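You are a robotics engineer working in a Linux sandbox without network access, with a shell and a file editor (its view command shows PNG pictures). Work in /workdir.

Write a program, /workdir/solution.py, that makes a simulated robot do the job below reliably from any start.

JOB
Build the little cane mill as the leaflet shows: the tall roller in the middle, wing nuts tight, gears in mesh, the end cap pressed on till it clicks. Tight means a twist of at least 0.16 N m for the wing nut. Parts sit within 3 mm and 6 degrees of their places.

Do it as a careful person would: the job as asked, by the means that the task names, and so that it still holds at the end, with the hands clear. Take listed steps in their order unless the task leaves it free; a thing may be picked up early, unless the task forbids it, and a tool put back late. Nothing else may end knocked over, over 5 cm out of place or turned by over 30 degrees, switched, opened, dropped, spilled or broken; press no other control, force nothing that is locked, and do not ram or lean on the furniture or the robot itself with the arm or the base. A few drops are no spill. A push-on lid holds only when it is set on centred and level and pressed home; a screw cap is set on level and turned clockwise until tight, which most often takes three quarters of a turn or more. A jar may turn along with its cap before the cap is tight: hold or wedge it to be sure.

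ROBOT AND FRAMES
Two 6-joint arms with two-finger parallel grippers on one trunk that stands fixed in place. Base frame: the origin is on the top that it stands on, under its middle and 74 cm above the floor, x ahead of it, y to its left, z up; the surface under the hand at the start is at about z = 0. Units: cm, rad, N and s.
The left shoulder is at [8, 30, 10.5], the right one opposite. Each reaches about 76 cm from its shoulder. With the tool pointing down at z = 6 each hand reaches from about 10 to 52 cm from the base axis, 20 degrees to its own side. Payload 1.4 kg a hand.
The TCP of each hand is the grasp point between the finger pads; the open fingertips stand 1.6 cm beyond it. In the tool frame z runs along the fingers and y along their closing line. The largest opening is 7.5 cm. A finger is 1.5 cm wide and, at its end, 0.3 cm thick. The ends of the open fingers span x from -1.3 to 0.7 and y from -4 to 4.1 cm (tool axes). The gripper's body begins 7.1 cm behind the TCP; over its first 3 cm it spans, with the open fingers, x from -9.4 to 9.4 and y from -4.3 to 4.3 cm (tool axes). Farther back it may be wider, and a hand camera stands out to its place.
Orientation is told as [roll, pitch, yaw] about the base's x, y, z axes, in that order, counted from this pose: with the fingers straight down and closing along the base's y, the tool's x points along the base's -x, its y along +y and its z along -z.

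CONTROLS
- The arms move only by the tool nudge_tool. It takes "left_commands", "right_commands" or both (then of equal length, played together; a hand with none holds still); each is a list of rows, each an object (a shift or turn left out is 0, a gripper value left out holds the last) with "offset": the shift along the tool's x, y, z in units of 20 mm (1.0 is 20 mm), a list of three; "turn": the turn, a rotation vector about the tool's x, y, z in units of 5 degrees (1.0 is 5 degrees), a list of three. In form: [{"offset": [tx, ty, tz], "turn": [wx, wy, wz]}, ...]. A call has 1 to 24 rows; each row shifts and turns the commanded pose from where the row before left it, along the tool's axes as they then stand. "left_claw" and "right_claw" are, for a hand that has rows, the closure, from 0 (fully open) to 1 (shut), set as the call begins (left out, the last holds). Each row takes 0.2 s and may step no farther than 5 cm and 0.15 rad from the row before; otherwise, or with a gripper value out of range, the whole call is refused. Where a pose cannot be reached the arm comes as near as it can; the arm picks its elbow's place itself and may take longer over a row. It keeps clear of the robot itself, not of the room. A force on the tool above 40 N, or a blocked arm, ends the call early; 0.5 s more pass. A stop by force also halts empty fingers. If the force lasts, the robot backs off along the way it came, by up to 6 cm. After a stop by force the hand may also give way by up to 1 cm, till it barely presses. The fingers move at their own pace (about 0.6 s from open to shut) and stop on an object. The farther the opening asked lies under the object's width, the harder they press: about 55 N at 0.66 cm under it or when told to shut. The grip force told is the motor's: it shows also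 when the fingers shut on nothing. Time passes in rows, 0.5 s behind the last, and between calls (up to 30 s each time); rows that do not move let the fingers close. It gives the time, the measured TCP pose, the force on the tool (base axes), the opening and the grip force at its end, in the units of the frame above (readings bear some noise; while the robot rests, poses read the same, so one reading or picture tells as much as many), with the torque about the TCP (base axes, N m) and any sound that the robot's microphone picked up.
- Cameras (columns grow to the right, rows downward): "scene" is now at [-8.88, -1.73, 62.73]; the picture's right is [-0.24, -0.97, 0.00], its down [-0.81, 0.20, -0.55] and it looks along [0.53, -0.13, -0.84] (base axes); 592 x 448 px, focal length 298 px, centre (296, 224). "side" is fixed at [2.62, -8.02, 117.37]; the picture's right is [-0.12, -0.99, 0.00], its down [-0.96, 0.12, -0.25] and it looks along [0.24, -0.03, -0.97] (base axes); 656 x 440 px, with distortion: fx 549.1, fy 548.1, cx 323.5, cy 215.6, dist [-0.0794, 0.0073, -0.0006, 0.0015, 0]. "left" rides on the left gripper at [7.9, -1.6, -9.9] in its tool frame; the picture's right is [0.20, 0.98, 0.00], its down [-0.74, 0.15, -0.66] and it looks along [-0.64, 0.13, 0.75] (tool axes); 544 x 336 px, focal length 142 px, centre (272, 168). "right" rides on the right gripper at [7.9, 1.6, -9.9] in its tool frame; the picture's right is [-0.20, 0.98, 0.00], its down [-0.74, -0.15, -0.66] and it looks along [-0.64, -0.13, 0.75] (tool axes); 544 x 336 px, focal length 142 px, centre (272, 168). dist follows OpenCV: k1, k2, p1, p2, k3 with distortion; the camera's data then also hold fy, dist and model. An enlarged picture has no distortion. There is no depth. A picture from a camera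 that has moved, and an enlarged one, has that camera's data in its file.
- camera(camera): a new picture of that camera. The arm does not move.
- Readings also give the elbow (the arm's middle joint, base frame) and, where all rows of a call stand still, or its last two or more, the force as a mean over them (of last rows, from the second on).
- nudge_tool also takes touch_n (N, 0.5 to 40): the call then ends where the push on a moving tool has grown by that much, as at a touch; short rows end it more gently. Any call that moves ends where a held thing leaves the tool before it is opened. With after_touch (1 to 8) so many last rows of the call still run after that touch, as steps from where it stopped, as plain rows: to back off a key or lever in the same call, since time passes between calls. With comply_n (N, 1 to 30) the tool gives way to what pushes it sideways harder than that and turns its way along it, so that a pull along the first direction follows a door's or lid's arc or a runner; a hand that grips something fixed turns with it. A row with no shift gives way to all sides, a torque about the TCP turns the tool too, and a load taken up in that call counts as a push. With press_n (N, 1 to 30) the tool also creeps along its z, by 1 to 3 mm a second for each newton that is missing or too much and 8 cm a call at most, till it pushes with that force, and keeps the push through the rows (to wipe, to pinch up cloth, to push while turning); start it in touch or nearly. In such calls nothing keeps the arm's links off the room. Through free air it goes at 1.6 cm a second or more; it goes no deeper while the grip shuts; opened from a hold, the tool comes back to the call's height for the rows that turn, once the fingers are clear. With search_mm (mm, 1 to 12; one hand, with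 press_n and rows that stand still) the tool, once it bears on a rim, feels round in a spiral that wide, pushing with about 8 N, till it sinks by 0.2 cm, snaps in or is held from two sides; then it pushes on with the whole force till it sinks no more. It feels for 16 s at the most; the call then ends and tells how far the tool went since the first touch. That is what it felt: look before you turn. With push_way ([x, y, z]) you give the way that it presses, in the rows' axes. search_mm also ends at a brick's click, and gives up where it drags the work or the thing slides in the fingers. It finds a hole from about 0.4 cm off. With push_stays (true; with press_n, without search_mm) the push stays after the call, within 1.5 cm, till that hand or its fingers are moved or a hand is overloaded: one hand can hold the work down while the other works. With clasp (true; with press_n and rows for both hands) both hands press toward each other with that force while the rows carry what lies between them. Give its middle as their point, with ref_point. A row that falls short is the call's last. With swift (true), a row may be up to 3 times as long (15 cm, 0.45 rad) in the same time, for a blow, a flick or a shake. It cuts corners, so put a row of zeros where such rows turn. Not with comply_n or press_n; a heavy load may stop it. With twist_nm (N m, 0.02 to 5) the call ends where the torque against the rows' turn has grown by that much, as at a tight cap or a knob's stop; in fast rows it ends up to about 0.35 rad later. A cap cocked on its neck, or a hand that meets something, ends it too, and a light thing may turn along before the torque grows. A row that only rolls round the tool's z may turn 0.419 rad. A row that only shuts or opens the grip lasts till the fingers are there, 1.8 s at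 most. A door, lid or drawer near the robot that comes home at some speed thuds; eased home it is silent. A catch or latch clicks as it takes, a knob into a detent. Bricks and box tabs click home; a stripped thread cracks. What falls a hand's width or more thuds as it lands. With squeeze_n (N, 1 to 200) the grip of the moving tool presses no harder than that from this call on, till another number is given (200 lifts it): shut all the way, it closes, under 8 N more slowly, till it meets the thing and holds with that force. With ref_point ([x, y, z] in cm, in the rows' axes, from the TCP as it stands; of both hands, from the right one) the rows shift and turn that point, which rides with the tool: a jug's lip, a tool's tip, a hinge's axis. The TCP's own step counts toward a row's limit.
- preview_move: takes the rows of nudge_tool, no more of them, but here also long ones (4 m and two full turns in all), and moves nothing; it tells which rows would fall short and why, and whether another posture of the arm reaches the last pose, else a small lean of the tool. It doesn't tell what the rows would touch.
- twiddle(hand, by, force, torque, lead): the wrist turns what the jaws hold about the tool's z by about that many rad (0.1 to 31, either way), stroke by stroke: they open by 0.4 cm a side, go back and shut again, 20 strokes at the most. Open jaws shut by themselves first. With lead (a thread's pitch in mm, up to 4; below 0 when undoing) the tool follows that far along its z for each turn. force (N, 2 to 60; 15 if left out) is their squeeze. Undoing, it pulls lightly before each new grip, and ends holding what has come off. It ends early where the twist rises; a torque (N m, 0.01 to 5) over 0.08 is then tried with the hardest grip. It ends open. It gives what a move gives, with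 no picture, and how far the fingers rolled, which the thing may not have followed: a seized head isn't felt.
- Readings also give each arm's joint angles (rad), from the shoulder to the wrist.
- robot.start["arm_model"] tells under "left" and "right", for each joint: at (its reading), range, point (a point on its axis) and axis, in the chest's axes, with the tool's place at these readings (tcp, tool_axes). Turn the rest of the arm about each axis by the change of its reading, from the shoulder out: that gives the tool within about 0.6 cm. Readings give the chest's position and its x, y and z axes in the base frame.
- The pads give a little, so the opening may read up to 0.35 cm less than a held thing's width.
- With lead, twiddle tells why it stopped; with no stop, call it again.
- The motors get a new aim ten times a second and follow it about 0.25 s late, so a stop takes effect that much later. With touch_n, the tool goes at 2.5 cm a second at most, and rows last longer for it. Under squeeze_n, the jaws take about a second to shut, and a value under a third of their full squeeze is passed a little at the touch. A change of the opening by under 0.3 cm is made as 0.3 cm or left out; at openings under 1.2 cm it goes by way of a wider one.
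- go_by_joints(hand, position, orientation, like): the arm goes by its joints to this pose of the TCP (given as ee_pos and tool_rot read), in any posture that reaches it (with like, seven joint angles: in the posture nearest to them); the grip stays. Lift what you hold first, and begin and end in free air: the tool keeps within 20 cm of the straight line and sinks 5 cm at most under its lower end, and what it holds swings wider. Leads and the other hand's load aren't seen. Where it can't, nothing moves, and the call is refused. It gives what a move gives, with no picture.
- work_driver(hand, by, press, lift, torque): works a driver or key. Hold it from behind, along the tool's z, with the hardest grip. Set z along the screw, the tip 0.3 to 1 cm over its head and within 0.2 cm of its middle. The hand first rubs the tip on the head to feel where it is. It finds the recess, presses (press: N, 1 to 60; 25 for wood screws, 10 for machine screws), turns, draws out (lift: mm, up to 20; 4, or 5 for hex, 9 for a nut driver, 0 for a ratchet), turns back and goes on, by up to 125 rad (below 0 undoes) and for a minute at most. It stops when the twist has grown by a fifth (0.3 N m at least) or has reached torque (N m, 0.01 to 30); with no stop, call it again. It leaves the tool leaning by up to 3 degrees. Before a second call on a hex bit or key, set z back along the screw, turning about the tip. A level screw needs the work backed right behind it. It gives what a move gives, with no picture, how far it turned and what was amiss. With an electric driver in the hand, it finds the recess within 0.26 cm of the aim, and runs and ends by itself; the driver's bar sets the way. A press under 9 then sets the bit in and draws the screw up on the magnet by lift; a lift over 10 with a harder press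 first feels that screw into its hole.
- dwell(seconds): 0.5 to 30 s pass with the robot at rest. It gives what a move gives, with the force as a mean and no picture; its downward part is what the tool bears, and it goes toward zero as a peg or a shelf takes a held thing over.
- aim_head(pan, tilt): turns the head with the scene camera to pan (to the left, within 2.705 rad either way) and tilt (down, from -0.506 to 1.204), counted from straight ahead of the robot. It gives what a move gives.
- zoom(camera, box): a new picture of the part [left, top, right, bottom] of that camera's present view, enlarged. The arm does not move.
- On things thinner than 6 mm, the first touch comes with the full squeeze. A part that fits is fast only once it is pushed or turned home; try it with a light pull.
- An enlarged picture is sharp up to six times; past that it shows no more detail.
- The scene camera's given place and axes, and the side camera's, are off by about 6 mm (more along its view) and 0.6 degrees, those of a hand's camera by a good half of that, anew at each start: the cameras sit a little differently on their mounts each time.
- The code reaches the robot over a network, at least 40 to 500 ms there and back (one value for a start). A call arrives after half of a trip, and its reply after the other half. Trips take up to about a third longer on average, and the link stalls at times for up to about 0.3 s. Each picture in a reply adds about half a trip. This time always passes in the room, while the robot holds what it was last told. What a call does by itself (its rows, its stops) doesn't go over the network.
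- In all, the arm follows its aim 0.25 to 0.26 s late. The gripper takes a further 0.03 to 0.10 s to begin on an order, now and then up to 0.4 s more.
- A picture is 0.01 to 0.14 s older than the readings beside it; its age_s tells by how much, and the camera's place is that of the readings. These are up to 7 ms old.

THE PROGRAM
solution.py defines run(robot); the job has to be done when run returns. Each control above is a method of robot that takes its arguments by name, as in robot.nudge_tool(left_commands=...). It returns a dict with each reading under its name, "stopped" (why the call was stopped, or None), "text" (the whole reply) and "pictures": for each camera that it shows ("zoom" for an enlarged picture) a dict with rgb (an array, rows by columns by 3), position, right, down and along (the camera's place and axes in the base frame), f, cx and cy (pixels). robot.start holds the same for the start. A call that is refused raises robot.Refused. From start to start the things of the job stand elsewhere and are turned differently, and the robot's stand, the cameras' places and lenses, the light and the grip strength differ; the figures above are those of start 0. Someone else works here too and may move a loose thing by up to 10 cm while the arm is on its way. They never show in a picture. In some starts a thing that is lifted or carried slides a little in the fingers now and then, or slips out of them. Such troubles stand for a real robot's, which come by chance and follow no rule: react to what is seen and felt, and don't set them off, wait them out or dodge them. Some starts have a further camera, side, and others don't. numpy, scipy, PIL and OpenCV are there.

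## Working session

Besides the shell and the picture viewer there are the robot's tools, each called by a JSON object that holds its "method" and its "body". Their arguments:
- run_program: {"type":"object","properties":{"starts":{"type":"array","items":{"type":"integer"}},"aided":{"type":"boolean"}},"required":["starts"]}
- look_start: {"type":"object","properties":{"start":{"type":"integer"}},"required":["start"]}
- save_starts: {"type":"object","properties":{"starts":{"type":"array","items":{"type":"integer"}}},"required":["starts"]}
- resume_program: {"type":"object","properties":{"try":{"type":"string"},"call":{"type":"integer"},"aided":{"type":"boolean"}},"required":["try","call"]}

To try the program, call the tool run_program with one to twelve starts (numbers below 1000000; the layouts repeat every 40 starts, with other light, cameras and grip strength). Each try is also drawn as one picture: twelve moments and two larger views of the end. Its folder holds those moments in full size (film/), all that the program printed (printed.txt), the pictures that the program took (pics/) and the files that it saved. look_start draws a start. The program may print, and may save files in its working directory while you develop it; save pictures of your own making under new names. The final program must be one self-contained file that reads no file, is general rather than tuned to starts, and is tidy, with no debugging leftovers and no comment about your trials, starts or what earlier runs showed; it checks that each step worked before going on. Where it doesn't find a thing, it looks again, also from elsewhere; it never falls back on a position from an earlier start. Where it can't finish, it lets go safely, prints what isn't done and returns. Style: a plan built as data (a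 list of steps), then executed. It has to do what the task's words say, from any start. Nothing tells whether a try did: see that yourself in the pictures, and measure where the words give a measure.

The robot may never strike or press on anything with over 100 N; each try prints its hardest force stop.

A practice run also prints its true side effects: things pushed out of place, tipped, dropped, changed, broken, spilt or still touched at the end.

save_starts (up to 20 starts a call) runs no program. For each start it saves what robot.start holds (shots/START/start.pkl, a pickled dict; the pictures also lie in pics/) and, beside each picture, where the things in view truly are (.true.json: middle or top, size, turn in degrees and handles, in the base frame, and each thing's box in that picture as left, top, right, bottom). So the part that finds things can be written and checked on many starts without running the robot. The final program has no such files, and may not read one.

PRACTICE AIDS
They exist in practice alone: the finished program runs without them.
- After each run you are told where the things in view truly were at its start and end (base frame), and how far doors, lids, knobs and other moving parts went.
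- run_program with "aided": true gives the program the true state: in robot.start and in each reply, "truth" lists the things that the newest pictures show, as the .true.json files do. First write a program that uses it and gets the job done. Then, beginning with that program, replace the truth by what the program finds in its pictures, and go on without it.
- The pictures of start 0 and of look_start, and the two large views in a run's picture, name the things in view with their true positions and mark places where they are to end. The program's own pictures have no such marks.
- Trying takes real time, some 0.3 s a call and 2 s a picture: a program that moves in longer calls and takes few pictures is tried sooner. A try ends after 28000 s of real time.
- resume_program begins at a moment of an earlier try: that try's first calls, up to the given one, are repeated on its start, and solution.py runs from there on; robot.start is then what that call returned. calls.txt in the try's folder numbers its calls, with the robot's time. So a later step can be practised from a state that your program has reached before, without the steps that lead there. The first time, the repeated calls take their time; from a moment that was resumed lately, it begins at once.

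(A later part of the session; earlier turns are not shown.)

```bash
cd /workdir && cat src/f_world.py
```

```text
# ---------------------------------------------------------------- what stands where, and room to move

FAR = 3.0


@dataclass(eq=False)
class Part:
    """A part at T. Once it is built in it has a seat, and may be known by a finer shape than its kind's.
    Misses are the hands and tool poses with which it has been gripped in vain; home is where it was last taken from."""
    kind: Kind
    T: np.ndarray
    seat: np.ndarray = None
    detail: Shape = None
    misses: tuple = ()
    home: np.ndarray = None
    tight: bool = False

    @property
    def middle(self):
        return apply(self.T, self.kind.middle)

    @property
    def tilt(self):
        return angle_between(self.T[:3, 2], Z)


class World:
    def __init__(self):
        self.parts, self.lost, self.leads, self.arms, self.mill = [], [], [], {}, np.eye(4)
        self.board, self.stand = (BOARD_SHAPE, np.eye(4)), []
        self.bystanders = [self.board]

    def lose(self, part):
        self.parts.remove(part)
        self.lost.append(part)

    def with_parts(self, parts):
        other = copy.copy(self)
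        other.parts = parts
        return other

    def move_mill(self, T):
        for part in self.seated():
            part.T, part.seat = T @ inv(self.mill) @ part.T, T @ inv(self.mill) @ part.seat
        self.mill = T

    def seated(self, *kinds):
        return [p for p in self.parts if p.seat is not None and (not kinds or p.kind in kinds)]

    def seated_at(self, seat, *kinds):
        return min(self.seated(*kinds), key=lambda p: np.linalg.norm(p.seat[:2, 3] - seat[:2, 3]))

    def loose(self, kind=None):
        return [p for p in self.parts if p.seat is None and (kind is None or p.kind is kind)]

    def missing(self, kinds=KINDS):
        return [kind for kind in kinds if sum(p.kind is kind for p in self.parts) < kind.count]

    def open_leads(self, kinds):
        """Where the pictures have hinted at a missing part, the likeliest first."""
        leads = []
        for _, part in sorted(self.leads, key=lambda lead: -lead[0]):
            if part.kind in self.missing(kinds) and all(np.linalg.norm(part.middle - p.middle) > 1.5 for p in self.parts + leads):
                leads.append(part)
        return leads

    def set_stand(self, T):
        """Place the robot, whose own base frame has the pose T."""
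        trunk = Shape()
        trunk.rod((0, 0, 0), (0, 0, 10), 6.0)
        trunk.rod((0, 0, 8), (-10, 0, 70), 4.0)
        for shoulder in ARM_BASE.values():
            trunk.rod(shoulder * (1, 1, 0), shoulder + 4 * Z, 4.5)
        self.stand = [(trunk.finish(), T)]
        for arm in self.arms.values():
            arm.stand = T

    def solids(self, without=(), fixtures=True):
        """Everything but the arms, as (shape, pose) pairs."""
        held = [arm.held for arm in self.arms.values()]
        parts = [(p.kind.solid, p.T) for p in self.parts if p not in without and p not in held]
        return parts + [(FOOT_SHAPE, self.mill)] + self.bystanders if fixtures else parts

    def covers(self, without=()):
        return self.solids(without) + [(SLAB_SHAPE, np.eye(4))]

    def distance(self, pts, solids, reach=FAR):
        return np.minimum(ground_distance(pts), self.distance_to(pts, solids, reach))

    @staticmethod
    def distance_to(pts, solids, reach=FAR):
        """How far points (n, 3) lie from the solids; true up to `reach` (a number, or one for each)."""
        best = np.full(len(pts), 99.0)
        if not len(pts):
            return best
        low, high, most = pts.min(0), pts.max(0), np.max(reach)
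        reach = np.broadcast_to(reach, len(pts))
        for shape, T in solids:
            centre, half = apply(T, shape.centre), np.abs(T[:3, :3]) @ shape.half
            if (centre + half + most < low).any() or (centre - half - most > high).any():
                continue
            near = np.flatnonzero(pts[:, 2] < centre[2] + half[2] + reach)
            for axis in (1, 0):
                near = near[abs(pts[near, axis] - centre[axis]) < half[axis] + reach[near]]
            for some in np.array_split(near, len(near) // 20000 + 1) if len(near) else ():
                best[some] = np.minimum(best[some], shape.distance(apply(inv(T), pts[some])))
        return best

    def clearance(self, T, balls, solids, reach=FAR):
        """For each pose (n, 4, 4) of a set of balls, the least gap between them and the solids."""
        pts = balls[:, :3] @ T[:, :3, :3].transpose(0, 2, 1) + T[:, None, :3, 3]
        radii = np.tile(balls[:, 3], len(T))
        gaps = self.distance(pts.reshape(-1, 3), solids, radii + reach) - radii
        return np.minimum(gaps.reshape(len(T), len(balls)).min(1, initial=reach), reach)

    def arm_clearance(self, arm, q, opening, without=(), load=None, reach=FAR):
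        """For readings (n, 6), the least gap round the arm, its hand and the balls that it carries."""
        points, axes, T = arm.chain(q)
        solids = self.solids(without) + self.stand
        balls = hand_balls(arm.side, round(opening, 1))
        gaps = self.clearance(T, balls if load is None else np.vstack([balls, load]), solids, reach)
        for (a, b, r), count in zip(link_ends(points, axes)[2:], (5, 3, 3)):
            pts = np.linspace(a, b, count).reshape(-1, 3)
            gaps = np.minimum(gaps, self.distance(pts, solids, r + reach).reshape(count, len(q)).min(0) - r)
        return np.minimum(gaps, body_clearance(arm.side, q, opening) - arm.caution)

    @staticmethod
    def load_of(arm):
        """Balls round the part that an arm holds, in the tool's frame."""
        skin = apply(arm.in_hand, arm.held.kind.skin[::2]) if arm.held else np.zeros((0, 3))
        return np.column_stack([skin, np.full(len(skin), 0.1)])

    def find_path(self, arm, goal):
        """Joint readings from where the arm is to the goal, clear of everything."""
        start, opening, load, rng = arm.q, arm.opening, self.load_of(arm), np.random.default_rng(1)
        ends = np.array([start, goal])
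        end_gaps, end_places = self.arm_clearance(arm, ends, opening, load=load), arm.tool_at(ends)[:, :3, 3]

        def length(path):
            return float(np.linalg.norm(np.diff(path, axis=0) * [45, 45, 35, 20, 18, 8], axis=1).sum())

        def room_to_spare(q):
            away = np.linalg.norm(arm.tool_at(q)[:, None, :3, 3] - end_places, axis=-1)
            needed = np.minimum((end_gaps - 0.2 * abs(end_gaps) - 0.1 + growth * away).min(1), margin)
            return self.arm_clearance(arm, q, opening, load=load) - needed

        def free(a, b):
            q = np.linspace(a, b, math.ceil(length([a, b])) + 2)
            return room_to_spare(q[len(q) // 8::len(q) // 4 + 1]).min() > 0 and room_to_spare(q).min() > 0

        def onward(path, spread):
            """Steps up or aside from the end of a path, those that gain the most room first."""
            q, T = path[-1], arm.tool_at(path[-1])
            lifted, room = arm.joints(np.array([shifted(T, Z * height) for height in (2.5, 5, 8, 12)]))
            lifts = rng.uniform(0, 1 + 3 * spread, (24, 1)) * [0, -0.5, -0.2, 0.1, 0, 0]
            vias = np.clip(q + lifts + rng.normal(0, spread, (24, 6)), JOINT_LOW + 0.1, JOINT_HIGH - 0.1)
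            vias = np.vstack([lifted[room > 0.03], vias[vias[:, 2] > 0.6]])
            gains = 25 * self.arm_clearance(arm, vias, opening, load=load) + 10 * spread * arm.tool_at(vias)[:, 2, 3].clip(0, 35)
            return [(length(path + [via]) - gain, path + [via]) for via, gain in zip(vias, gains)]

        def grown(paths, spread):
            some = paths[:1] + paths[1:][-6::2] + [paths[i] for i in rng.integers(0, len(paths), len(paths) // 10)]
            longer = sorted((pair for path in some for pair in onward(path, spread)), key=lambda pair: pair[0])
            return list(itertools.islice((path for _, path in longer[:40] if free(*path[-2:])), 6))

        def straightened(path):
            for i in range(1, len(path) - 1):
                if free(path[i - 1], path[i + 1]):
                    return straightened(path[:i] + path[i + 1:])
            return path

        for growth, margin, rounds in ((0.3, 2.2, 1), (0.12, 1.5, 1), (0.04, 0.8, 3)):
            firsts, lasts = [[start]], [[goal]]
            for spread in (None, *(0.04, 0.15, 0.3, 0.45) * rounds):
                known = len(firsts), len(lasts)
                if spread:
                    firsts, lasts = firsts + grown(firsts, spread), lasts + grown(lasts, spread)
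                pairs = [(a, b) for i, a in enumerate(firsts) for j, b in enumerate(lasts)
                         if not spread or i >= known[0] or j >= known[1]]
                for a, b in sorted(pairs, key=lambda ab: length(ab[0] + ab[1][::-1]))[:200]:
                    if free(a[-1], b[-1]):
                        return straightened(a + b[::-1])
        raise Trouble(f"no free way for the {arm.side} arm")
```

```bash
cd /workdir && cat src/g_eyes.py
```

```text
# ---------------------------------------------------------------- telling the parts in pictures

HUES = {"red": (-16, 10), "bronze": (12, 41), "yellow": (43, 85)}


def ramp(x, zero, one):
    return np.clip((x - zero) / (one - zero), 0, 1)


def grey_of(rgb):
    """The colour that grey things have in a picture."""
    pixels = rgb[::3, ::3, :3].reshape(-1, 3).astype(np.float32)
    dull = pixels[np.ptp(pixels, axis=1) < 0.4 * pixels.max(1)]
    return np.maximum(np.median(dull if len(dull) else pixels, 0), 20)


def colour_share(view, colour):
    """How much each pixel looks like that colour, from 0 to 1."""
    balanced = cv2.GaussianBlur(view.rgb.astype(np.float32), (0, 0), 0.8) / view.grey
    hue, vividness, light = cv2.split(cv2.cvtColor(balanced.astype(np.float32), cv2.COLOR_RGB2HSV))
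    if colour == "black":
        return ramp(light, 0.8, 0.5) * ramp(vividness * light, 0.25, 0.15)
    hue, (low, high) = (hue + 60) % 360 - 60, HUES[colour]
    return ramp(vividness, 0.3, 0.5) * ramp(light, 0.08, 0.2) * ramp(hue, low - 4, low + 4) * ramp(hue, high + 4, high - 4)


def edge_field(view, blur, known, margin=2):
    """At each pixel, twice the angle of the edge there, as a vector as long as the edge is clear,
    and whether anything but the known solids may show there."""
    image = view.level(max(0.7, 0.4 * blur))
    gx, gy = (cv2.Sobel(image, cv2.CV_32F, dx, 1 - dx, scale=max(1.0, 0.4 * blur) / 8) for dx in (1, 0))
    xx, yy, xy = (cv2.transform(product, np.ones((1, 3))) for product in (gx * gx, gy * gy, gx * gy))
    power = xx + yy + (0.9 + 0.014 * image[..., 0]) ** 2
    shows = ~silhouette(view, known, 2) & ~silhouette(view, view.covers, margin)
    return cv2.GaussianBlur(np.dstack([xx - yy, 2 * xy, power]) * (shows / power)[..., None], (0, 0), blur)


def silhouette(view, solids, grow=0):
    mask = np.zeros(view.rgb.shape[:2], np.uint8)
    for shape, T in solids:
        M = inv(view.C) @ T
        for hull in shape.hulls:
            seen = apply(M, hull)
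            if seen[:, 2].max() > 1:
                corners = np.clip(view.pixels(seen), -9000, 9000).round().astype(np.int32)
                cv2.fillConvexPoly(mask, cv2.convexHull(corners), 1)
    return (cv2.dilate(mask, np.ones((2 * grow + 1,) * 2, np.uint8)) if grow else mask) > 0


def sample(image, uv):
    return cv2.remap(image.astype(np.float32, copy=False), uv.astype(np.float32), None, cv2.INTER_LINEAR)


def match(view, field, shape, T, offsets):
    """How well a shape's edges agree with an edge field at T moved by each offset, the share of them that may show,
    and their length."""
    sighting = Sighting(view, shape, [T], most=90, pitch=0.25 * view.scale(T[:3, 3]))
    _, uv, normals, _ = sighting.trace(False)
    if len(uv) < 8:
        return np.zeros(len(offsets)), np.zeros(len(offsets)), 0.0
    middle = apply(T, shape.centre)
    uv, shifts = uv.astype(np.float32), (view.project(middle + offsets) - view.project(middle)).astype(np.float32)
    got = cv2.remap(field, shifts[:, :1] + uv[:, 0], shifts[:, 1:] + uv[:, 1], cv2.INTER_NEAREST)
    weights = np.zeros((len(uv), 3, 2), np.float32)
    weights[:, 0, 0], weights[:, 1, 0], weights[:, 2, 1] = normals[:, 0] ** 2 - normals[:, 1] ** 2, 2 * normals.prod(1), 1
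    return *(got.reshape(len(offsets), -1) @ weights.reshape(-1, 2) / len(uv)).T, sighting.length


def orientations(kind):
    """The ways in which a part may lie, in steps that shift its ends by a few mm."""
    step = min(0.5 / kind.shape.radius, 25 * DEG)

    def steps(span, size):
        return np.linspace(0, span, max(1, round(span / size)), endpoint=False)

    rolls = steps(2 * math.pi / kind.turns, min(step, 10 * DEG if kind is GEAR else 1)) if kind.turns < 24 else [0.0]
    return [rot(Z * azimuth) @ rot(Y * tilt * DEG) @ rot(Z * (roll - azimuth)) for tilt in kind.tilts
            for azimuth in steps(2 * math.pi * (tilt % 180 > 0), step / max(math.sin(tilt * DEG), 0.3))
            for roll in (rolls[:3] if kind is GEAR else rolls)]


def guesses(kind, views, point, reach, known, count=5):
    """The poses near a point at which a part's edges best agree with the views."""
    fields = [edge_field(view, 0.09 * view.scale(point), known) for view in views]
    line = np.arange(-reach, reach + 0.01, 0.1 + 0.03 * reach)
    grid = np.stack(np.meshgrid(line, line), -1).reshape(-1, 2)
    grid = grid[np.linalg.norm(grid, axis=1) <= reach]
    grids = [grid @ view.C[:3, :2].T for view in views]
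    found = []
    for R in orientations(kind):
        T = resting(kind, R, point)
        middle, merit = apply(T, kind.middle), 0.0
        A, b = np.diag([0.001, 0.001, 0.03]), np.zeros(3)
        sights = []
        for view, field, offsets in zip(views, fields, grids):
            agreement, _, length = match(view, field, kind.pattern, T, offsets)
            if agreement.max() > 0.12:
                best = offsets[agreement.argmax()]
                ray = unit(middle + best - view.C[:3, 3])
                across = np.eye(3) - np.outer(ray, ray)
                A, b = A + across, b + across @ best
                merit += (agreement.max() - 0.12) * length
                sights.append((across, best, length))
        shift = np.linalg.solve(A, b)
        merit -= sum(0.1 * length * min(np.linalg.norm(across @ (shift - best)) / 0.3, 2) ** 2
                     for across, best, length in sights)
        found.append((merit, shifted(T, shift)))
    kept = []
    for _, T in sorted(found, key=lambda pair: -pair[0]):
        if len(kept) < count and all(unlikeness(kind, T, other) > 0.4 for other in kept):
            kept.append(T)
    return kept


def unlikeness(kind, A, B):
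    """By how much (cm) two poses of a part differ in the room that they take."""
    return float(kind.shape.distance(apply(inv(A) @ B, kind.skin)).max())


def evidence(kind, fit, T, others):
    """How much of the pictures a fitted part explains."""
    total = sum((support - 0.22) * s.length for support, s in zip(fit.support, fit.sightings))
    if kind.colour in HUES or kind.colour == "black":
        for view in (s.view for s in fit.sightings):
            inside = silhouette(view, [(kind.shape, T)]) & ~silhouette(view, others + view.covers)
            total += 1.5 * (colour_share(view, kind.colour)[inside] - 0.4).sum() / view.scale(T[:3, 3]) ** 2
    return total


def fit_part(kind, views, T, covers, shift=0.25, turn=None, scales=(1.0, 0.3, 0.0)):
    turn = min(8.0, 20.0 / kind.shape.radius) if turn is None else turn
    unknown = Unknown(T, shift, turn, about=apply(T, kind.middle))
    cameras = {view: [Unknown(view.C, 0.2, 0.001)] for view in views if view.camera in ARM_BASE and len(views) > 1}
    sightings = [Sighting(view, kind.shape, [unknown], cameras.get(view), covers, 300) for view in views]
    fit = Fit(sightings, sum(cameras.values(), [unknown]))
    return fit.run(scales), unknown.T


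def identify(world, kinds, views, point, reach):
    """The part near a point that best explains the views, with the fit's score and the evidence for it."""
    covers, known, tried = world.covers(), world.solids(fixtures=False), []
    for kind in kinds:
        for T in guesses(kind, views, point, reach, known):
            fit, T = fit_part(kind, views, T, covers)
            skin = apply(T, kind.skin)
            amiss = max(-world.distance(skin, known).min(), world.distance(skin, world.solids()).min())
            tried.append((evidence(kind, fit, T, covers) - 15 * max(amiss - 0.4, 0), fit.score, Part(kind, T)))
    return max(tried, key=lambda entry: entry[0])


# ---------------------------------------------------------------- the cameras

AREA = (-28.0, 36.0, -56.0, 58.0)
SEARCHES = [[BRIDGE, CRANK], [BUSH, NUT], [CAP], [KING_ROLLER, SIDE_ROLLER], [GEAR], [SPACER]]


class Eyes:
    def __init__(self, link, world):
        self.link, self.world, self.lenses = link, world, link.robot.start["pictures"]
        self.fixes = {camera: np.eye(4) for camera in self.lenses if camera not in world.arms}
        self.greys = {}

    def place(self, camera):
        if camera in self.fixes:
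            return self.fixes[camera] @ camera_pose(self.lenses[camera])
        return self.world.arms[camera].camera_at(self.world.arms[camera].q)

    def shoot(self, camera, point, height):
        """An enlarged picture that spans about so many cm from top to bottom round a point."""
        lens, C = self.lenses[camera], self.place(camera)
        size, seen = np.array(lens["rgb"].shape[1::-1]), apply(inv(C), point)
        depth = max(seen[2], 1.0)
        flat = seen[:2] / depth
        k1, k2 = lens["dist"][:2] if lens.get("dist") is not None else (0.0, 0.0)
        middle = lens["f"] * flat * (1 + k1 * (flat @ flat) + k2 * (flat @ flat) ** 2) + (lens["cx"], lens["cy"])
        half = size / 2 * np.clip(height * lens["f"] / depth / size[1], 1 / 6, 0.98)
        middle = np.clip(middle, half, size - half)
        picture = self.link.call("zoom", camera=camera, box=[*(middle - half), *(middle + half)])["pictures"]["zoom"]
        if camera not in self.greys or height > 30:
            self.greys[camera] = grey_of(picture["rgb"])
        covers = [cover for arm in self.world.arms.values() for cover in arm.covers(camera != arm.side)]
        return View(picture, C, camera, covers, self.greys[camera])

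    def shoot_fixed(self, point, height):
        return [self.shoot(camera, point, height) for camera in self.fixes]

    def close_ups(self, arm):
        """A function that takes pictures of a point with this hand's camera and the fixed ones."""
        return lambda point, height: [self.shoot(arm.side, point, height)] + self.shoot_fixed(point, height)

    def find_mill(self):
        """Set the world frame on the mill's foot, and put the fixed cameras right by it."""
        view = self.shoot("scene", np.array([33.0, -10.0, 2.0]), 90.0)
        xy = np.stack(np.meshgrid(np.arange(10, 62, 0.25), np.arange(-55, 45, 0.25), indexing="ij"), -1)
        red = sample(colour_share(view, "red"), view.project(np.dstack([xy, 0 * xy[..., 0] + 2.7]))) > 0.5
        red = cv2.morphologyEx(ndimage.binary_fill_holes(red).astype(np.uint8), cv2.MORPH_OPEN, np.ones((26, 26), np.uint8))
        labels, count = ndimage.label(red)
        if not count:
            raise Trouble("the mill's foot is not in sight")
        patch = xy[labels == 1 + np.bincount(labels[red > 0] - 1).argmax()]
        long_way = np.linalg.eigh(np.cov(patch.T))[1][:, 1]
        guess = pose([*patch.mean(0), -TABLE], rot(Z * wrap(heading(long_way) - math.pi / 2, math.pi)))
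        for camera in list(self.fixes):
            tiles = [self.shoot(camera, apply(guess, (4, y, 2)), 47.0) for y in (36, -35, 0)]
            mill, (score, _) = max(((T, (fit.score, fit)) for T, fit in (self._fit_mill(tiles, guess, k) for k in (1, 1.7))),
                                   key=lambda entry: entry[1][0])
            self.fixes[camera] = inv(mill)
            if score < 0.28:
                del self.fixes[camera]
        if not self.fixes:
            raise Trouble("the mill's foot can't be made out")
        mills = [inv(fix) for fix in self.fixes.values()]
        mill = pose(np.mean([T[:3, 3] for T in mills], 0), rot(Z * np.mean([heading(T[:3, 0]) for T in mills])))
        mill[2, 3] = -TABLE
        self.world.set_stand(inv(mill))

    @staticmethod
    def _fit_mill(tiles, guess, spread):
        mill = Unknown(guess, 1.0 * spread, [0.8, 0.8, 1.5 * spread])
        sightings = [Sighting(view, shape, [mill], most=400) for view in tiles for shape in (FOOT_SHAPE, BOARD_SHAPE)]
        fit = Fit(sightings, [mill]).run((1.0, 0.5, 0.2, 0.05, 0.0))
        return mill.T, fit

    def check_mill(self, spread=0.3):
        """See whether the foot has shifted on the board. Returns the parts in it that don't show where they should."""
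        world = self.world
        mill = Unknown(world.mill, [spread, spread, 0.01], [0.01, 0.01, 4 * spread])
        covers, views = world.solids(fixtures=False), self.shoot_fixed(world.mill[:3, 3] + 4 * Z, 28.0)
        fit = Fit([Sighting(view, FOOT_SHAPE, [mill], covers=covers) for view in views], [mill]).run((1.0, 0.5, 0.2, 0.0, 0.0))
        far, turn = gap(mill.T, world.mill)
        say("mill %.2f" % fit.score, fit.counts, mill.T[:3, 3], "%.2f" % (heading(mill.T[:3, 0]) / DEG))  # DEV
        if fit.score > 0.3 and sum(fit.counts) > 150 and far + 10 * turn > 0.2:
            world.move_mill(mill.T)
        return [part for part in world.seated() if self.is_absent(part, views)]

    def is_absent(self, part, views):
        fit, T = fit_part(part.kind, views, part.T, self.world.covers([part]), 0.15, 2.0)
        if part.seat is None or fit.score < 0.35 and sum(fit.counts) > 60: say("   still", part.kind.name, "%.2f" % fit.score, fit.counts, apply(T, part.kind.middle) - part.middle)  # DEV
        return sum(fit.counts) > 60 and fit.score < 0.3

    def find_turn(self, part, shape, period):
        """See how a seated part is turned, by a shape on it that repeats after so many degrees."""
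        views, covers = self.shoot_fixed(apply(part.seat, shape.centre), 8.0), self.world.covers([part])
        tried = []
        for turn in range(-period // 2, period // 2, period // 6):
            place = Unknown(part.seat @ spin(turn * DEG), [0.1, 0.1, 0.04], [0.01, 0.01, period / 15])
            cameras = [Unknown(view.C, 0.05, 0.001) for view in views]
            fit = Fit([Sighting(view, shape, [place], [camera], covers, pitch=1.0) for view, camera in zip(views, cameras)],
                      [place] + cameras).run((1.0, 0.3, 0.0, 0.0))
            tried.append((fit.score, rotvec(inv(part.seat) @ place.T)[2], fit))
        score, turn, fit = max(tried, key=lambda entry: entry[0])
        part.T = part.seat = part.seat @ spin(turn)
        say("turn", part.kind.name, ["%.0f:%.2f" % (t[1] / DEG, t[0]) for t in tried], "-> %.1f" % (wrap(heading(part.T[:3, 0]), 60 * DEG) / DEG), fit.counts)  # DEV
        show("turn", fit)  # DEV
        return heading((inv(self.world.mill) @ part.T)[:3, 0])

    def check_parts(self):
        """Look again at the loose parts, and forget those that aren't where they were."""
        for part in self.world.loose():
            if self.is_absent(part, self.shoot_fixed(part.middle, 2 * part.kind.shape.radius + 6)):
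                self.world.lose(part)

    def tiles(self):
        return [view for x in (-10.0, 14.0) for y in (37, -35, 1) for view in self.shoot_fixed(np.array([x, y, 2.0]), 48.0)]

    def find_bystanders(self, tiles):
        """The leaflet and the cloth, which the arms keep clear of."""
        views = self.shoot_fixed(np.array([28.0, 0.0, 10.0]), 50.0)
        fits = []
        for x in (21.0, 24.0):
            stand = Unknown(pose((x, 0, TABLE)), [2.0, 3.0, 0.05], [0.1, 0.1, 4.0])
            fit = Fit([Sighting(view, LEAFLET_SHAPE, [stand]) for view in views], [stand]).run((1.0, 0.5, 0.2, 0.05, 0.0))
            fits.append((fit.score, stand.T))
        score, T = max(fits, key=lambda pair: pair[0])
        self.world.bystanders.append((LEAFLET_SHAPE, T))
        xy = area_grid(0.5, 10.0)
        yellow = self._cue(tiles, lambda view: colour_share(view, "yellow"), xy, 2.5, [])
        labels, count = ndimage.label(ndimage.binary_opening(yellow > 0.4, iterations=3))
        for patch in (xy[labels == label] for label in range(1, count + 1)):
            if len(patch) > 150:
                centre = cv2.minEnclosingCircle(patch.astype(np.float32))[0]
                self.world.bystanders.append((heap_shape(0.5 + 0.5 * math.sqrt(len(patch) / math.pi)), pose((*centre, TABLE))))
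        return score

    def _cue(self, views, paint, xy, height, known):
        """What the views' paint shows at that height over each place, leaving out what is known."""
        pts = np.dstack([xy, ground(xy) + height])
        total, weight = 0.0, 1e-6
        for view in views:
            uv = view.project(pts)
            seen = view.inside(uv) & (sample(silhouette(view, view.covers, 12), uv) < 0.5)
            total = total + seen * sample(paint(view) * ~silhouette(view, known, 2), uv)
            weight = weight + seen
        return total / weight

    def _template_cue(self, views, kind, xy):
        """For each place, how well the best of a few poses of a part agrees with the views, and its height."""
        solids = self.world.solids()
        known = self.world.solids(fixtures=False) + [(FOOT_SHAPE, self.world.mill), (RIM_SHAPE, np.eye(4))]
        fields = [edge_field(view, 0.16 * view.scale(np.zeros(3)), known, 25) for view in views]
        girth = kind.shape.half[0]
        best, heights = np.zeros(xy.shape[:2]), np.zeros(xy.shape[:2])
        turns = [np.eye(3)] + [rot(Z * azimuth * DEG) @ rot(Y * 90 * DEG) for azimuth in range(0, 180, 20)]
        for i, j in itertools.product(range(0, xy.shape[0], 40), range(0, xy.shape[1], 40)):
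            patch, cells = xy[i:i + 40, j:j + 40], np.s_[i:i + 40, j:j + 40]
            centre = np.array([*patch.mean((0, 1)), 0.0])
            offsets = np.dstack([patch, ground(patch)]).reshape(-1, 3) - centre
            pairs = nearest_views(views, fields, centre)
            for R in turns if pairs else ():
                height = -((kind.skin - kind.middle) @ R[2]).min()
                T = pose(centre + Z * height - R @ kind.middle, R)
                agreement, share = np.transpose([match(view, field, kind.pattern, T, offsets)[:2] for view, field in pairs], (1, 0, 2))
                each = agreement / np.sqrt(np.maximum(share, 0.3))
                core = apply(T, kind.middle + np.outer((-1, 1), Z) * (3.0 - girth))[:, None] + offsets
                fits = World.distance_to(core.reshape(-1, 3), solids).reshape(2, -1).min(0) > girth - 1.2
                got = (fits * (each.mean(0) + each.max(0)) / 2).reshape(patch.shape[:2])
                heights[cells] = np.where(got > best[cells], height, heights[cells])
                best[cells] = np.maximum(got, best[cells])
        return best, heights

    def candidates(self, views, kind):
        """Points where the views seem to show such a part that isn't known yet, the likeliest first."""
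        xy, height = area_grid(0.3), 1.2
        if kind.colour in ("steel", "grey"):
            cue, height = self._template_cue(views, kind, xy)
            least = 0.15
        else:
            in_tray = kind.colour != "red" and any(part.kind.colour == kind.colour for part in self.world.lost)
            known = [solid for solid in self.world.solids() if not in_tray or solid[0] is not FOOT_SHAPE] + [(RIM_SHAPE, np.eye(4))]
            blur, least = {"red": (4.0, 0.04), "black": (1.3, 0.4)}.get(kind.colour, (0.7, 0.06))
            cue = self._cue(views, lambda view: colour_share(view, kind.colour), xy, height, known)
            cue = ndimage.gaussian_filter(cue, blur / 0.3)
        peaks = (cue == ndimage.maximum_filter(cue, 11)) & (cue > least)
        pts = np.dstack([xy, ground(xy) + height])[peaks][np.argsort(-cue[peaks])]
        return pts[self.world.distance(pts, self.world.solids()) > 0.4]

    def name_part(self, kinds, close_up, point):
        """Look for a missing part at a point. If one is clearly there, it is known from now on; if a hint of one, it is a lead."""
        size = max(kind.shape.radius for kind in kinds)
        worth, score, part = identify(self.world, self.world.missing(kinds), close_up(point, 2 * size + 6), point, 1.2 + 0.25 * size)
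        say("  ", point, part.kind.name, "score %.2f worth %.1f" % (score, worth), part.middle, "%.0f" % (part.tilt / DEG))  # DEV
        if score > 0.36 and worth > 9:
            self.world.parts.append(part)
            return True
        if score > 0.26 and worth > 4:
            self.world.leads.append((worth, part))
        return False

    def sort_rollers(self):
        """Of the loose rollers, the one that shows the most of a long shaft is the tall one."""
        world, readings = self.world, []
        rollers = world.loose(KING_ROLLER) + world.loose(SIDE_ROLLER)
        for roller in rollers if world.loose(KING_ROLLER) and len(rollers) == 3 else ():
            views, covers = self.shoot_fixed(apply(roller.T, 7 * Z), 24.0), world.covers([roller])
            ends = [roller.T, roller.T @ pose(10.5 * Z, rot(X * math.pi))][:1 + (roller.tilt > 45 * DEG)]
            best = {}
            for kind in (KING_ROLLER, SIDE_ROLLER):
                fits = [fit_part(kind, views, T, covers, 0.15, 2.0) for T in ends]
                best[kind] = max(((evidence(kind, fit, T, covers), T) for fit, T in fits), key=lambda pair: pair[0])
            readings.append((best[KING_ROLLER][0] - best[SIDE_ROLLER][0], roller, best))
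        for rank, (_, roller, best) in enumerate(sorted(readings, key=lambda reading: -reading[0])):
            say("sort", roller.kind.name, roller.middle, ["%.1f" % v[0] for v in best.values()])  # DEV
            roller.kind = SIDE_ROLLER if rank else KING_ROLLER
            roller.T = best[roller.kind][1]

    def survey(self, views, close_up):
        """Find the parts that aren't known yet; close_up(point, height) gives views of a point."""
        for kinds in SEARCHES:
            checked, points = [], None
            while self.world.missing(kinds) and len(checked) < 13:
                if points is None:
                    points = list(self.candidates(views, kinds[-1]))
                points = [p for p in points if all(np.linalg.norm(p - q) > 1.5 for q in checked)]
                if not points:
                    break
                checked.append(points[0])
                if self.name_part(kinds, close_up, points[0]):
                    points = None


def area_grid(pitch, margin=0.0):
    x0, x1, y0, y1 = AREA
    return np.stack(np.meshgrid(np.arange(x0, x1 + margin, pitch), np.arange(y0, y1, pitch), indexing="ij"), -1)


def nearest_views(views, fields, point):
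    """For each camera, the view that has the point nearest to its middle, with its field."""
    best = {}
    for view, field in zip(views, fields):
        off = np.abs(view.project(np.array(point)) / view.size - 0.5).max()
        if off < best.get(view.camera, (0.55,))[0]:
            best[view.camera] = (off, view, field)
    return [entry[1:] for entry in best.values()]
```

```bash
cd /workdir && cat src/h_plan.py src/i_steps.py
```

```text
# ---------------------------------------------------------------- choosing grips and ways

APPROACH = 4.0
REGRASP_COST = 4.0
LEAST_PLAY = 0.6
NUT_OPENING, SHOVE_OPENING = 5.3, 1.3


@dataclass(eq=False)
class Spot:
    """A pose in which a part is picked up or let go, good as well after each 1/turns of a turn round its axis.
    Its way from there is told as (height, turn) pairs. Let go there, it comes to lie at `rest`."""
    T: np.ndarray
    turns: int
    way: tuple = ((0.0, 0.0), (3.0, 0.0))
    rest: object = None
    cost: float = 0.0
    socket: bool = False

    def poses(self):
        return self.T @ np.array([spin(2 * math.pi * k / self.turns) for k in range(self.turns)])


@dataclass
class Grips:
    """Poses of the tool in a part's frame, with the part's width there and a cost for each."""
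    poses: np.ndarray
    widths: np.ndarray
    costs: np.ndarray


def station(T, height, turn=0.0):
    return pose(Z * height) @ T @ spin(turn)


def hidden_share(kind, grip, width):
    """How much of a gripped part's edges the fingers hide from the hand's camera."""
    eye = apply(grip, np.mean(list(CAMERA_BOX.values()), 0))
    return covered(kind.shape.edges_from(eye, 4)[0], eye, hand_covers(grip, width)).mean()


@lru_cache(maxsize=None)
def grips_of(kind):
    found = []
    for hold in kind.holds:
        balls = hand_balls("right", hold.width + 0.3), hand_balls("left", hold.width + 0.3)
        balls = np.vstack([np.vstack(balls) - (0, 0, back, 0) for back in (0, 1, 2, 3)])
        for bearing, lean in itertools.product(hold.headings, range(-175, 180, 5) if kind.turns < 24 else range(-170, 181, 10)):
            y = rot(Z * bearing * DEG) @ X
            R = frame((0, 0, 0), rot(y * lean * DEG) @ -Z, y)[:3, :3]
            for depth, cost in ((1.35, 0.9), (1.1, 0.4), (0.7, 0.1), (0.2, 0.0)):
                G = pose(hold.point - R @ (0.3 * depth - 0.45, 0, depth), R)
                if (kind.solid.distance(apply(G, balls[:, :3])) - balls[:, 3]).min() > 0.08:
                    found.append((G, hold.width, hold.cost + cost + 4.0 * max(hidden_share(kind, G, hold.width) - 0.5, 0)))
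    return Grips(*(np.array(column) for column in zip(*found)))


def levelled(kind, T):
    """The same pose of a round part, turned so that its x axis is level."""
    if kind.turns < 24 or math.hypot(T[2, 0], T[2, 1]) < 0.05:
        return T
    return T @ spin(math.atan2(-T[2, 0], T[2, 1]))


def strain(world, arm, stations, openings, without=()):
    """What it costs to take the tool through each column of poses (stations, n, 4, 4); infinite where it can't be."""
    q, room = arm.joints(stations)
    room, costs = room.min(0), np.full(len(openings), np.inf)
    for opening in np.unique(openings[room > 0.07]):
        some = np.flatnonzero((openings == opening) & (room > 0.07))
        some = some[world.clearance(stations[0, some], hand_balls(arm.side, opening), []) > 0.1]
        gaps = np.full(len(some), 1.0)
        for at in q:
            gaps = np.minimum(gaps, world.arm_clearance(arm, at[some], opening, without, reach=1.0))
            some, gaps = some[gaps > 0.1], gaps[gaps > 0.1]
        costs[some] = 0.15 / gaps + 0.1 / room[some]
    return costs


def rate(world, arm, part, spot, grips):
    """For each grip, what it costs to have it at a spot, and the part's pose there at that cost."""
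    places = spot.poses()
    up = (places[:, None] @ grips.poses).reshape(-1, 4, 4)[:, 2]
    widths, costs = np.tile(grips.widths, len(places)), np.full(len(up), np.inf)
    hanging = (widths > 1.2) | (part.kind.colour != "steel") | (spot.T[2, 2] > 0.9)
    alive = (up[:, 2] < 0.2) & (abs(up[:, 1]) < 0.6) & hanging
    stations = [(station(places, *point)[:, None] @ grips.poses).reshape(-1, 4, 4)[alive] for point in spot.way]
    stations = np.array(stations + [stations[0] @ pose(-Z * APPROACH)])
    costs[alive] = strain(world, arm, stations, np.round(widths[alive] + LEAST_PLAY, 1), [part])
    looking_away = np.maximum(up @ arm.mount[:, 2] + 0.45, 0)
    shaky = np.tile(np.maximum(grips.costs - 2.0, 0), len(places))
    costs = costs + 1.5 * up[:, 1] ** 2 + 0.5 * (1 + up[:, 2]) + spot.socket * (2.5 * (1 + up[:, 2]) + 5.0 * (looking_away + shaky))
    costs = costs.reshape(len(places), -1)
    return costs.min(0) + spot.cost, places[costs.argmin(0)]


def fingertip_at(point, lean):
    """The tool's pose with its fingertips on a point, closing along y and leaning that far toward x."""
    R = frame((0, 0, 0), rot(Y * -lean) @ -Z, Y)[:3, :3]
    return pose(point - R @ FINGERTIP, R)


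def widest_sweep(world, seat, nut):
    """The arm and the grip that can turn a nut on its stud the farthest, and from which bearing to which."""
    bearings, options = np.arange(0, 360, 4) * DEG, []
    for arm, lean in itertools.product(world.arms.values(), np.arange(5, 41, 5) * DEG):
        grip = fingertip_at(0.55 * Z, lean)
        stations = np.array([[station(seat, height, bearing) @ grip for bearing in bearings] for height in (0, 1.6)])
        costs = sum(strain(world, arm, stations, np.full(len(bearings), opening), [nut]) for opening in (1.8, NUT_OPENING))
        runs, _ = ndimage.label(np.tile(costs < np.inf, 2))
        if runs.any():
            run = np.flatnonzero(runs == 1 + np.bincount(runs[runs > 0] - 1).argmax()) * 4 * DEG
            spare = max(np.ptp(run) - 184 * DEG, 0) / 2
            options.append((min(np.ptp(run), 184 * DEG) + 0.2 * spare - 0.5 * lean, arm, grip, run[-1] - spare, run[0] + spare))
    if not options:
        raise Trouble("no hand can turn the wing nut")
    return max(options, key=lambda option: option[0])[1:]


def free_places(world, part):
    """Places on the board or the table with room to lay a part down and take it again."""
    xy, solids = area_grid(2.0).reshape(-1, 2), world.solids([part]) + world.stand
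    x0, x1, y0, y1 = BOARD
    beyond = np.maximum(np.maximum(x0 - xy[:, 0], xy[:, 0] - x1), np.maximum(y0 - xy[:, 1], xy[:, 1] - y1))
    room = np.min([World.distance_to(np.column_stack([xy, ground(xy) + z]), solids, 10.0) for z in (0.5, 3.0)], 0)
    usable = (room > 3.2) & (abs(beyond) > 3.5) & (xy[:, 0] > -19) & (xy[:, 0] < 28) & (abs(xy[:, 1]) < 46)
    reaches = [np.linalg.norm(xy - apply(arm.stand, ARM_BASE[arm.side])[:2], axis=1) for arm in world.arms.values()]
    places = []
    for reach in reaches + [np.maximum(*reaches)]:
        merit = np.minimum(room, 5.0 + part.kind.shape.radius / 2) - 0.2 * abs(reach - 30) - 1.0 * (beyond > 0)
        merit[~usable] = -np.inf
        for _ in range(3):
            if merit.max() > -np.inf:
                places.append(xy[merit.argmax()])
                merit[np.linalg.norm(xy - places[-1], axis=1) < 8] = -np.inf
    return np.unique(places, axis=0)


def way_stations(world, part):
    """Spots where a part can be let go to be taken anew."""
    kind, spots, solids = part.kind, [], world.solids([part]) + world.stand
    for xy in free_places(world, part):
        rests = {}
        for bearing, (let_go, rest) in itertools.product(range(0, 360, 30), kind.lays):
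            on_end = let_go % 180 == 0
            if on_end and bearing >= (360 // kind.turns if kind.turns < 6 else 1):
                continue
            T = resting(kind, rot(Z * bearing * DEG) @ rot(X * let_go * DEG), xy)
            skin = apply(T, kind.skin)
            low = skin[:, 2] < skin[:, 2].min() + 0.5
            if np.ptp(ground(skin[low])) > 0 or skin[:, 2].min() > ground(xy) + 0.05 or World.distance_to(skin, solids).min() < 0.9:
                continue
            spot = Spot(T, kind.turns if on_end else 2, cost=0.04 * abs(let_go - rest) + 0.5 * (rest % 180 > 0))
            key = (rest, bearing if rest % 180 or on_end else 0)
            spot.rest = rests.setdefault(key, spot) if let_go == rest else rests.get(key)
            if spot.rest:
                spots.append(spot)
    if kind.colour == "steel":
        for xy in HOLDERS:
            if World.distance_to(np.array([(*xy, 5.0)]), world.solids([part], False), 9.0)[0] > 2.8:
                spots.append(Spot(pose((*xy, 0.1)), 24, socket=True, cost=0.5))
                spots[-1].rest = spots[-1]
    return spots


class Route:
    """How to get a part to one of some goals: in one grip if that is easy, else by way of other spots."""

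    def __init__(self, world, part, goals):
        self.world, self.part, self.grips = world, part, grips_of(part.kind)
        part.T = levelled(part.kind, part.T)
        start = Spot(part.T, part.kind.turns)
        self.spots, self.onward = list(goals), np.zeros(len(goals))
        take, poses = self._rate(start)
        for side, tool in part.misses:
            turn = np.trace((poses @ np.tile(self.grips.poses, (2, 1, 1)))[:, :3, :3] @ tool[:3, :3].T, axis1=1, axis2=2)
            take = take + 3.0 * (turn > 2.85) * np.repeat([arm == side for arm in world.arms], len(self.grips.costs))
        take = take + np.tile(self.grips.costs, 2)
        put = np.array([self._rate(goal)[0] for goal in goals])
        if take.min() < np.inf and (take + put).min() > REGRASP_COST + 2.0:
            put = self._add_stations(put)
        total = take + (put + self.onward[:, None]).min(0)
        best = int(total.argmin())
        self.cost, self.arm = total[best], list(world.arms.values())[best // len(self.grips.costs)]
        self.grip, self.width = self.grips.poses[best % len(self.grips.costs)], self.grips.widths[best % len(self.grips.costs)]
        self.start, self.planned = poses[best], self._planned_spot(put[:, best], best)

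    def _planned_spot(self, costs, best):
        spot = self.spots[int((costs + self.onward).argmin())]
        return spot, self._rate(spot)[1][best]

    def _rate(self, spot):
        rated = [rate(self.world, arm, self.part, spot, self.grips) for arm in self.world.arms.values()]
        return [np.concatenate(column) for column in zip(*rated)]

    def _add_stations(self, put):
        goals, stations = len(self.spots), way_stations(self.world, self.part)
        self.spots += stations
        put = np.vstack([put] + [self._rate(spot)[0] for spot in stations])
        take = put[[self.spots.index(spot.rest) for spot in stations]] + np.tile(self.grips.costs, 2) + REGRASP_COST
        self.onward = np.r_[self.onward, np.full(len(stations), np.inf)]
        for _ in range(4):
            self.onward[goals:] = (take + (put + self.onward[:, None]).min(0)).min(1)
        return put

    def next_spot(self, grip):
        """Where to take the part, now that it is gripped so, and its pose there."""
        found = best_spot(self.world, self.arm, self.part, grip, self.width, self.spots, self.onward)
        if not found and not alike(grip, self.grip):
            raise Trouble(f"the {self.part.kind.name} has shifted in the fingers")
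        return found or self.planned


def taking_costs(world, part):
    return np.concatenate([rate(world, arm, part, Spot(part.T, part.kind.turns), grips_of(part.kind))[0] for arm in world.arms.values()])


def taking_cost(world, part, others):
    """What the easiest grip on a part costs, if of the loose parts only it and these others were there."""
    return taking_costs(world.with_parts(world.seated() + [part, *others]), part).min()


def clearing_routes(world, part):
    """Routes that take aside the loose parts which keep the hands from this one."""
    kept, hindering = [], []
    if taking_cost(world, part, kept) == np.inf:
        return
    for other in sorted(set(world.loose()) - {part}, key=lambda p: -np.linalg.norm(p.middle - part.middle)):
        (kept if taking_cost(world, part, kept + [other]) < np.inf else hindering).append(other)
    for other in hindering:
        spots = [spot for spot in way_stations(world, other) if gap(spot.T, other.T)[0] > 4]
        for spot in spots:
            spot.cost += REGRASP_COST * (spot.rest.T[2, 2] < 0.9) + 2 * taking_cost(world, part, kept + [Part(other.kind, spot.rest.T)])
        if any(spot.cost < np.inf for spot in spots):
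            yield Route(world, other, [spot for spot in spots if spot.cost < np.inf])


def shoves(world, part):
    """Pushes with the fingertips that slide a part, as (how easy it may then be to grip, arm, part, tool's start, move)."""
    kind, skin = part.kind, apply(part.T, part.kind.skin)
    rest = world.with_parts([other for other in world.parts if other is not part])
    stances = [(0, 180), (15, 180), (38, 0), *itertools.product((0, 20, 38), (90, -90))]
    stances = np.array([spin(turn * DEG) @ fingertip_at(0.55 * Z, lean * DEG) for lean, turn in stances])
    openings = np.full(len(stances), SHOVE_OPENING)
    for bearing, far in itertools.product(np.arange(0, 360, 30) * DEG, (2.5, 5.0)):
        way = rot(Z * bearing) @ X
        if world.distance(np.linspace(skin, skin + way * (far + 0.5), 8).reshape(-1, 3) + 0.3 * Z, rest.solids() + world.stand).min() < -0.1:
            continue
        behind = part.middle + way * (((skin - part.middle) @ way).min() - 1.4)
        tools, move = pose([*behind[:2], ground(part.middle)]) @ spin(bearing) @ stances, way * (far + 0.8)
        costs = np.array([strain(world, arm, np.array([tools, pose(3 * Z) @ tools]), openings)
                          + strain(rest, arm, np.array([pose(move * share) @ tools for share in (0.33, 0.67, 1)]), openings)
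                          for arm in world.arms.values()])
        if costs.min() < np.inf:
            outcomes = [resting(kind, rot(Z * turn * DEG) @ part.T[:3, :3], part.middle + far * way) for turn in (0, 0, -25, 25, -50, 50)]
            ease = np.mean([np.log1p(np.isfinite(taking_costs(rest, Part(kind, T))).sum()) for T in outcomes])
            side, stance = np.unravel_index(costs.argmin(), costs.shape)
            yield ease - 0.1 * costs.min(), list(world.arms.values())[side], part, tools[stance], move


def cheapest(routes):
    return min((route for route in routes if route.cost < np.inf), key=lambda route: route.cost, default=None)


def best_spot(world, arm, part, grip, width, spots, onward):
    """Where to let a part go, as it is gripped: the spot and the part's pose there, or None."""
    grips, best = Grips(grip[None], np.array([width]), np.zeros(1)), (np.inf, None)
    for index in np.argsort(onward):
        if onward[index] < best[0]:
            cost, poses = rate(world, arm, part, spots[index], grips)
            best = min(best, (cost[0] + onward[index], (spots[index], poses[0])), key=lambda option: option[0])
    return best[1]


# ---------------------------------------------------------------- the plan


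@dataclass(eq=False)
class Step:
    """What to do with a part: its seat on the foot, the heights over the seat at which it may catch
    on its way down, its heading there (degrees) and the most force (N) that it is pushed with."""
    name: str
    skill: str
    kind: Kind
    seat: tuple
    ledges: tuple = ()
    heading: float = 0.0
    push: float = 12.0


PLAN = [
    Step("put in the middle bush", "slip_on", BUSH, (0, 0, 1.1), (1.4,)),
    Step("put in the right bush", "slip_on", BUSH, (0, -5, 1.1), (1.4,)),
    Step("put in the left bush", "slip_on", BUSH, (0, 5, 1.1), (1.4,)),
    Step("put in the tall roller", "slip_on", KING_ROLLER, (0, 0, 1.4), (2.0,)),
    Step("put in the right roller", "slip_on", SIDE_ROLLER, (0, -5, 1.4), (2.0,)),
    Step("put in the left roller", "slip_on", SIDE_ROLLER, (0, 5, 1.4), (2.0,)),
    Step("put on the right spacer", "slip_on", SPACER, (0, -10.8, 2.55), (10.35,)),
    Step("put on the left spacer", "slip_on", SPACER, (0, 10.8, 2.55), (10.35,)),
    Step("put on the bridge", "lay_bridge", BRIDGE, (0, 0, 10.05), (6.45, 5.55, 3.15, 2.85)),
    Step("start the right wing nut", "screw_on", NUT, (0, -10.8, 11.9), (1.0,)),
    Step("tighten the right wing nut", "tighten", NUT, (0, -10.8, 11.1)),
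    Step("start the left wing nut", "screw_on", NUT, (0, 10.8, 11.9), (1.0,)),
    Step("tighten the left wing nut", "tighten", NUT, (0, 10.8, 11.1)),
    Step("put on the middle gear", "key_on", GEAR, (0, 0, 11.1), (5.4, 4.5)),
    Step("mesh the right gear", "key_on", GEAR, (0, -5, 11.1), (2.1, 1.2), 15),
    Step("mesh the left gear", "key_on", GEAR, (0, 5, 11.1), (2.1, 1.2), 15),
    Step("put on the crank", "key_on", CRANK, (0, 0, 13.5), (3.0, 2.1), 30, 6.0),
    Step("press on the end cap", "press_on", CAP, (0, 0, 15.6), (0.9,), push=33.0),
]
HOVER = 1.0
THREAD_PITCH, TIGHT = 0.125, 0.34
```

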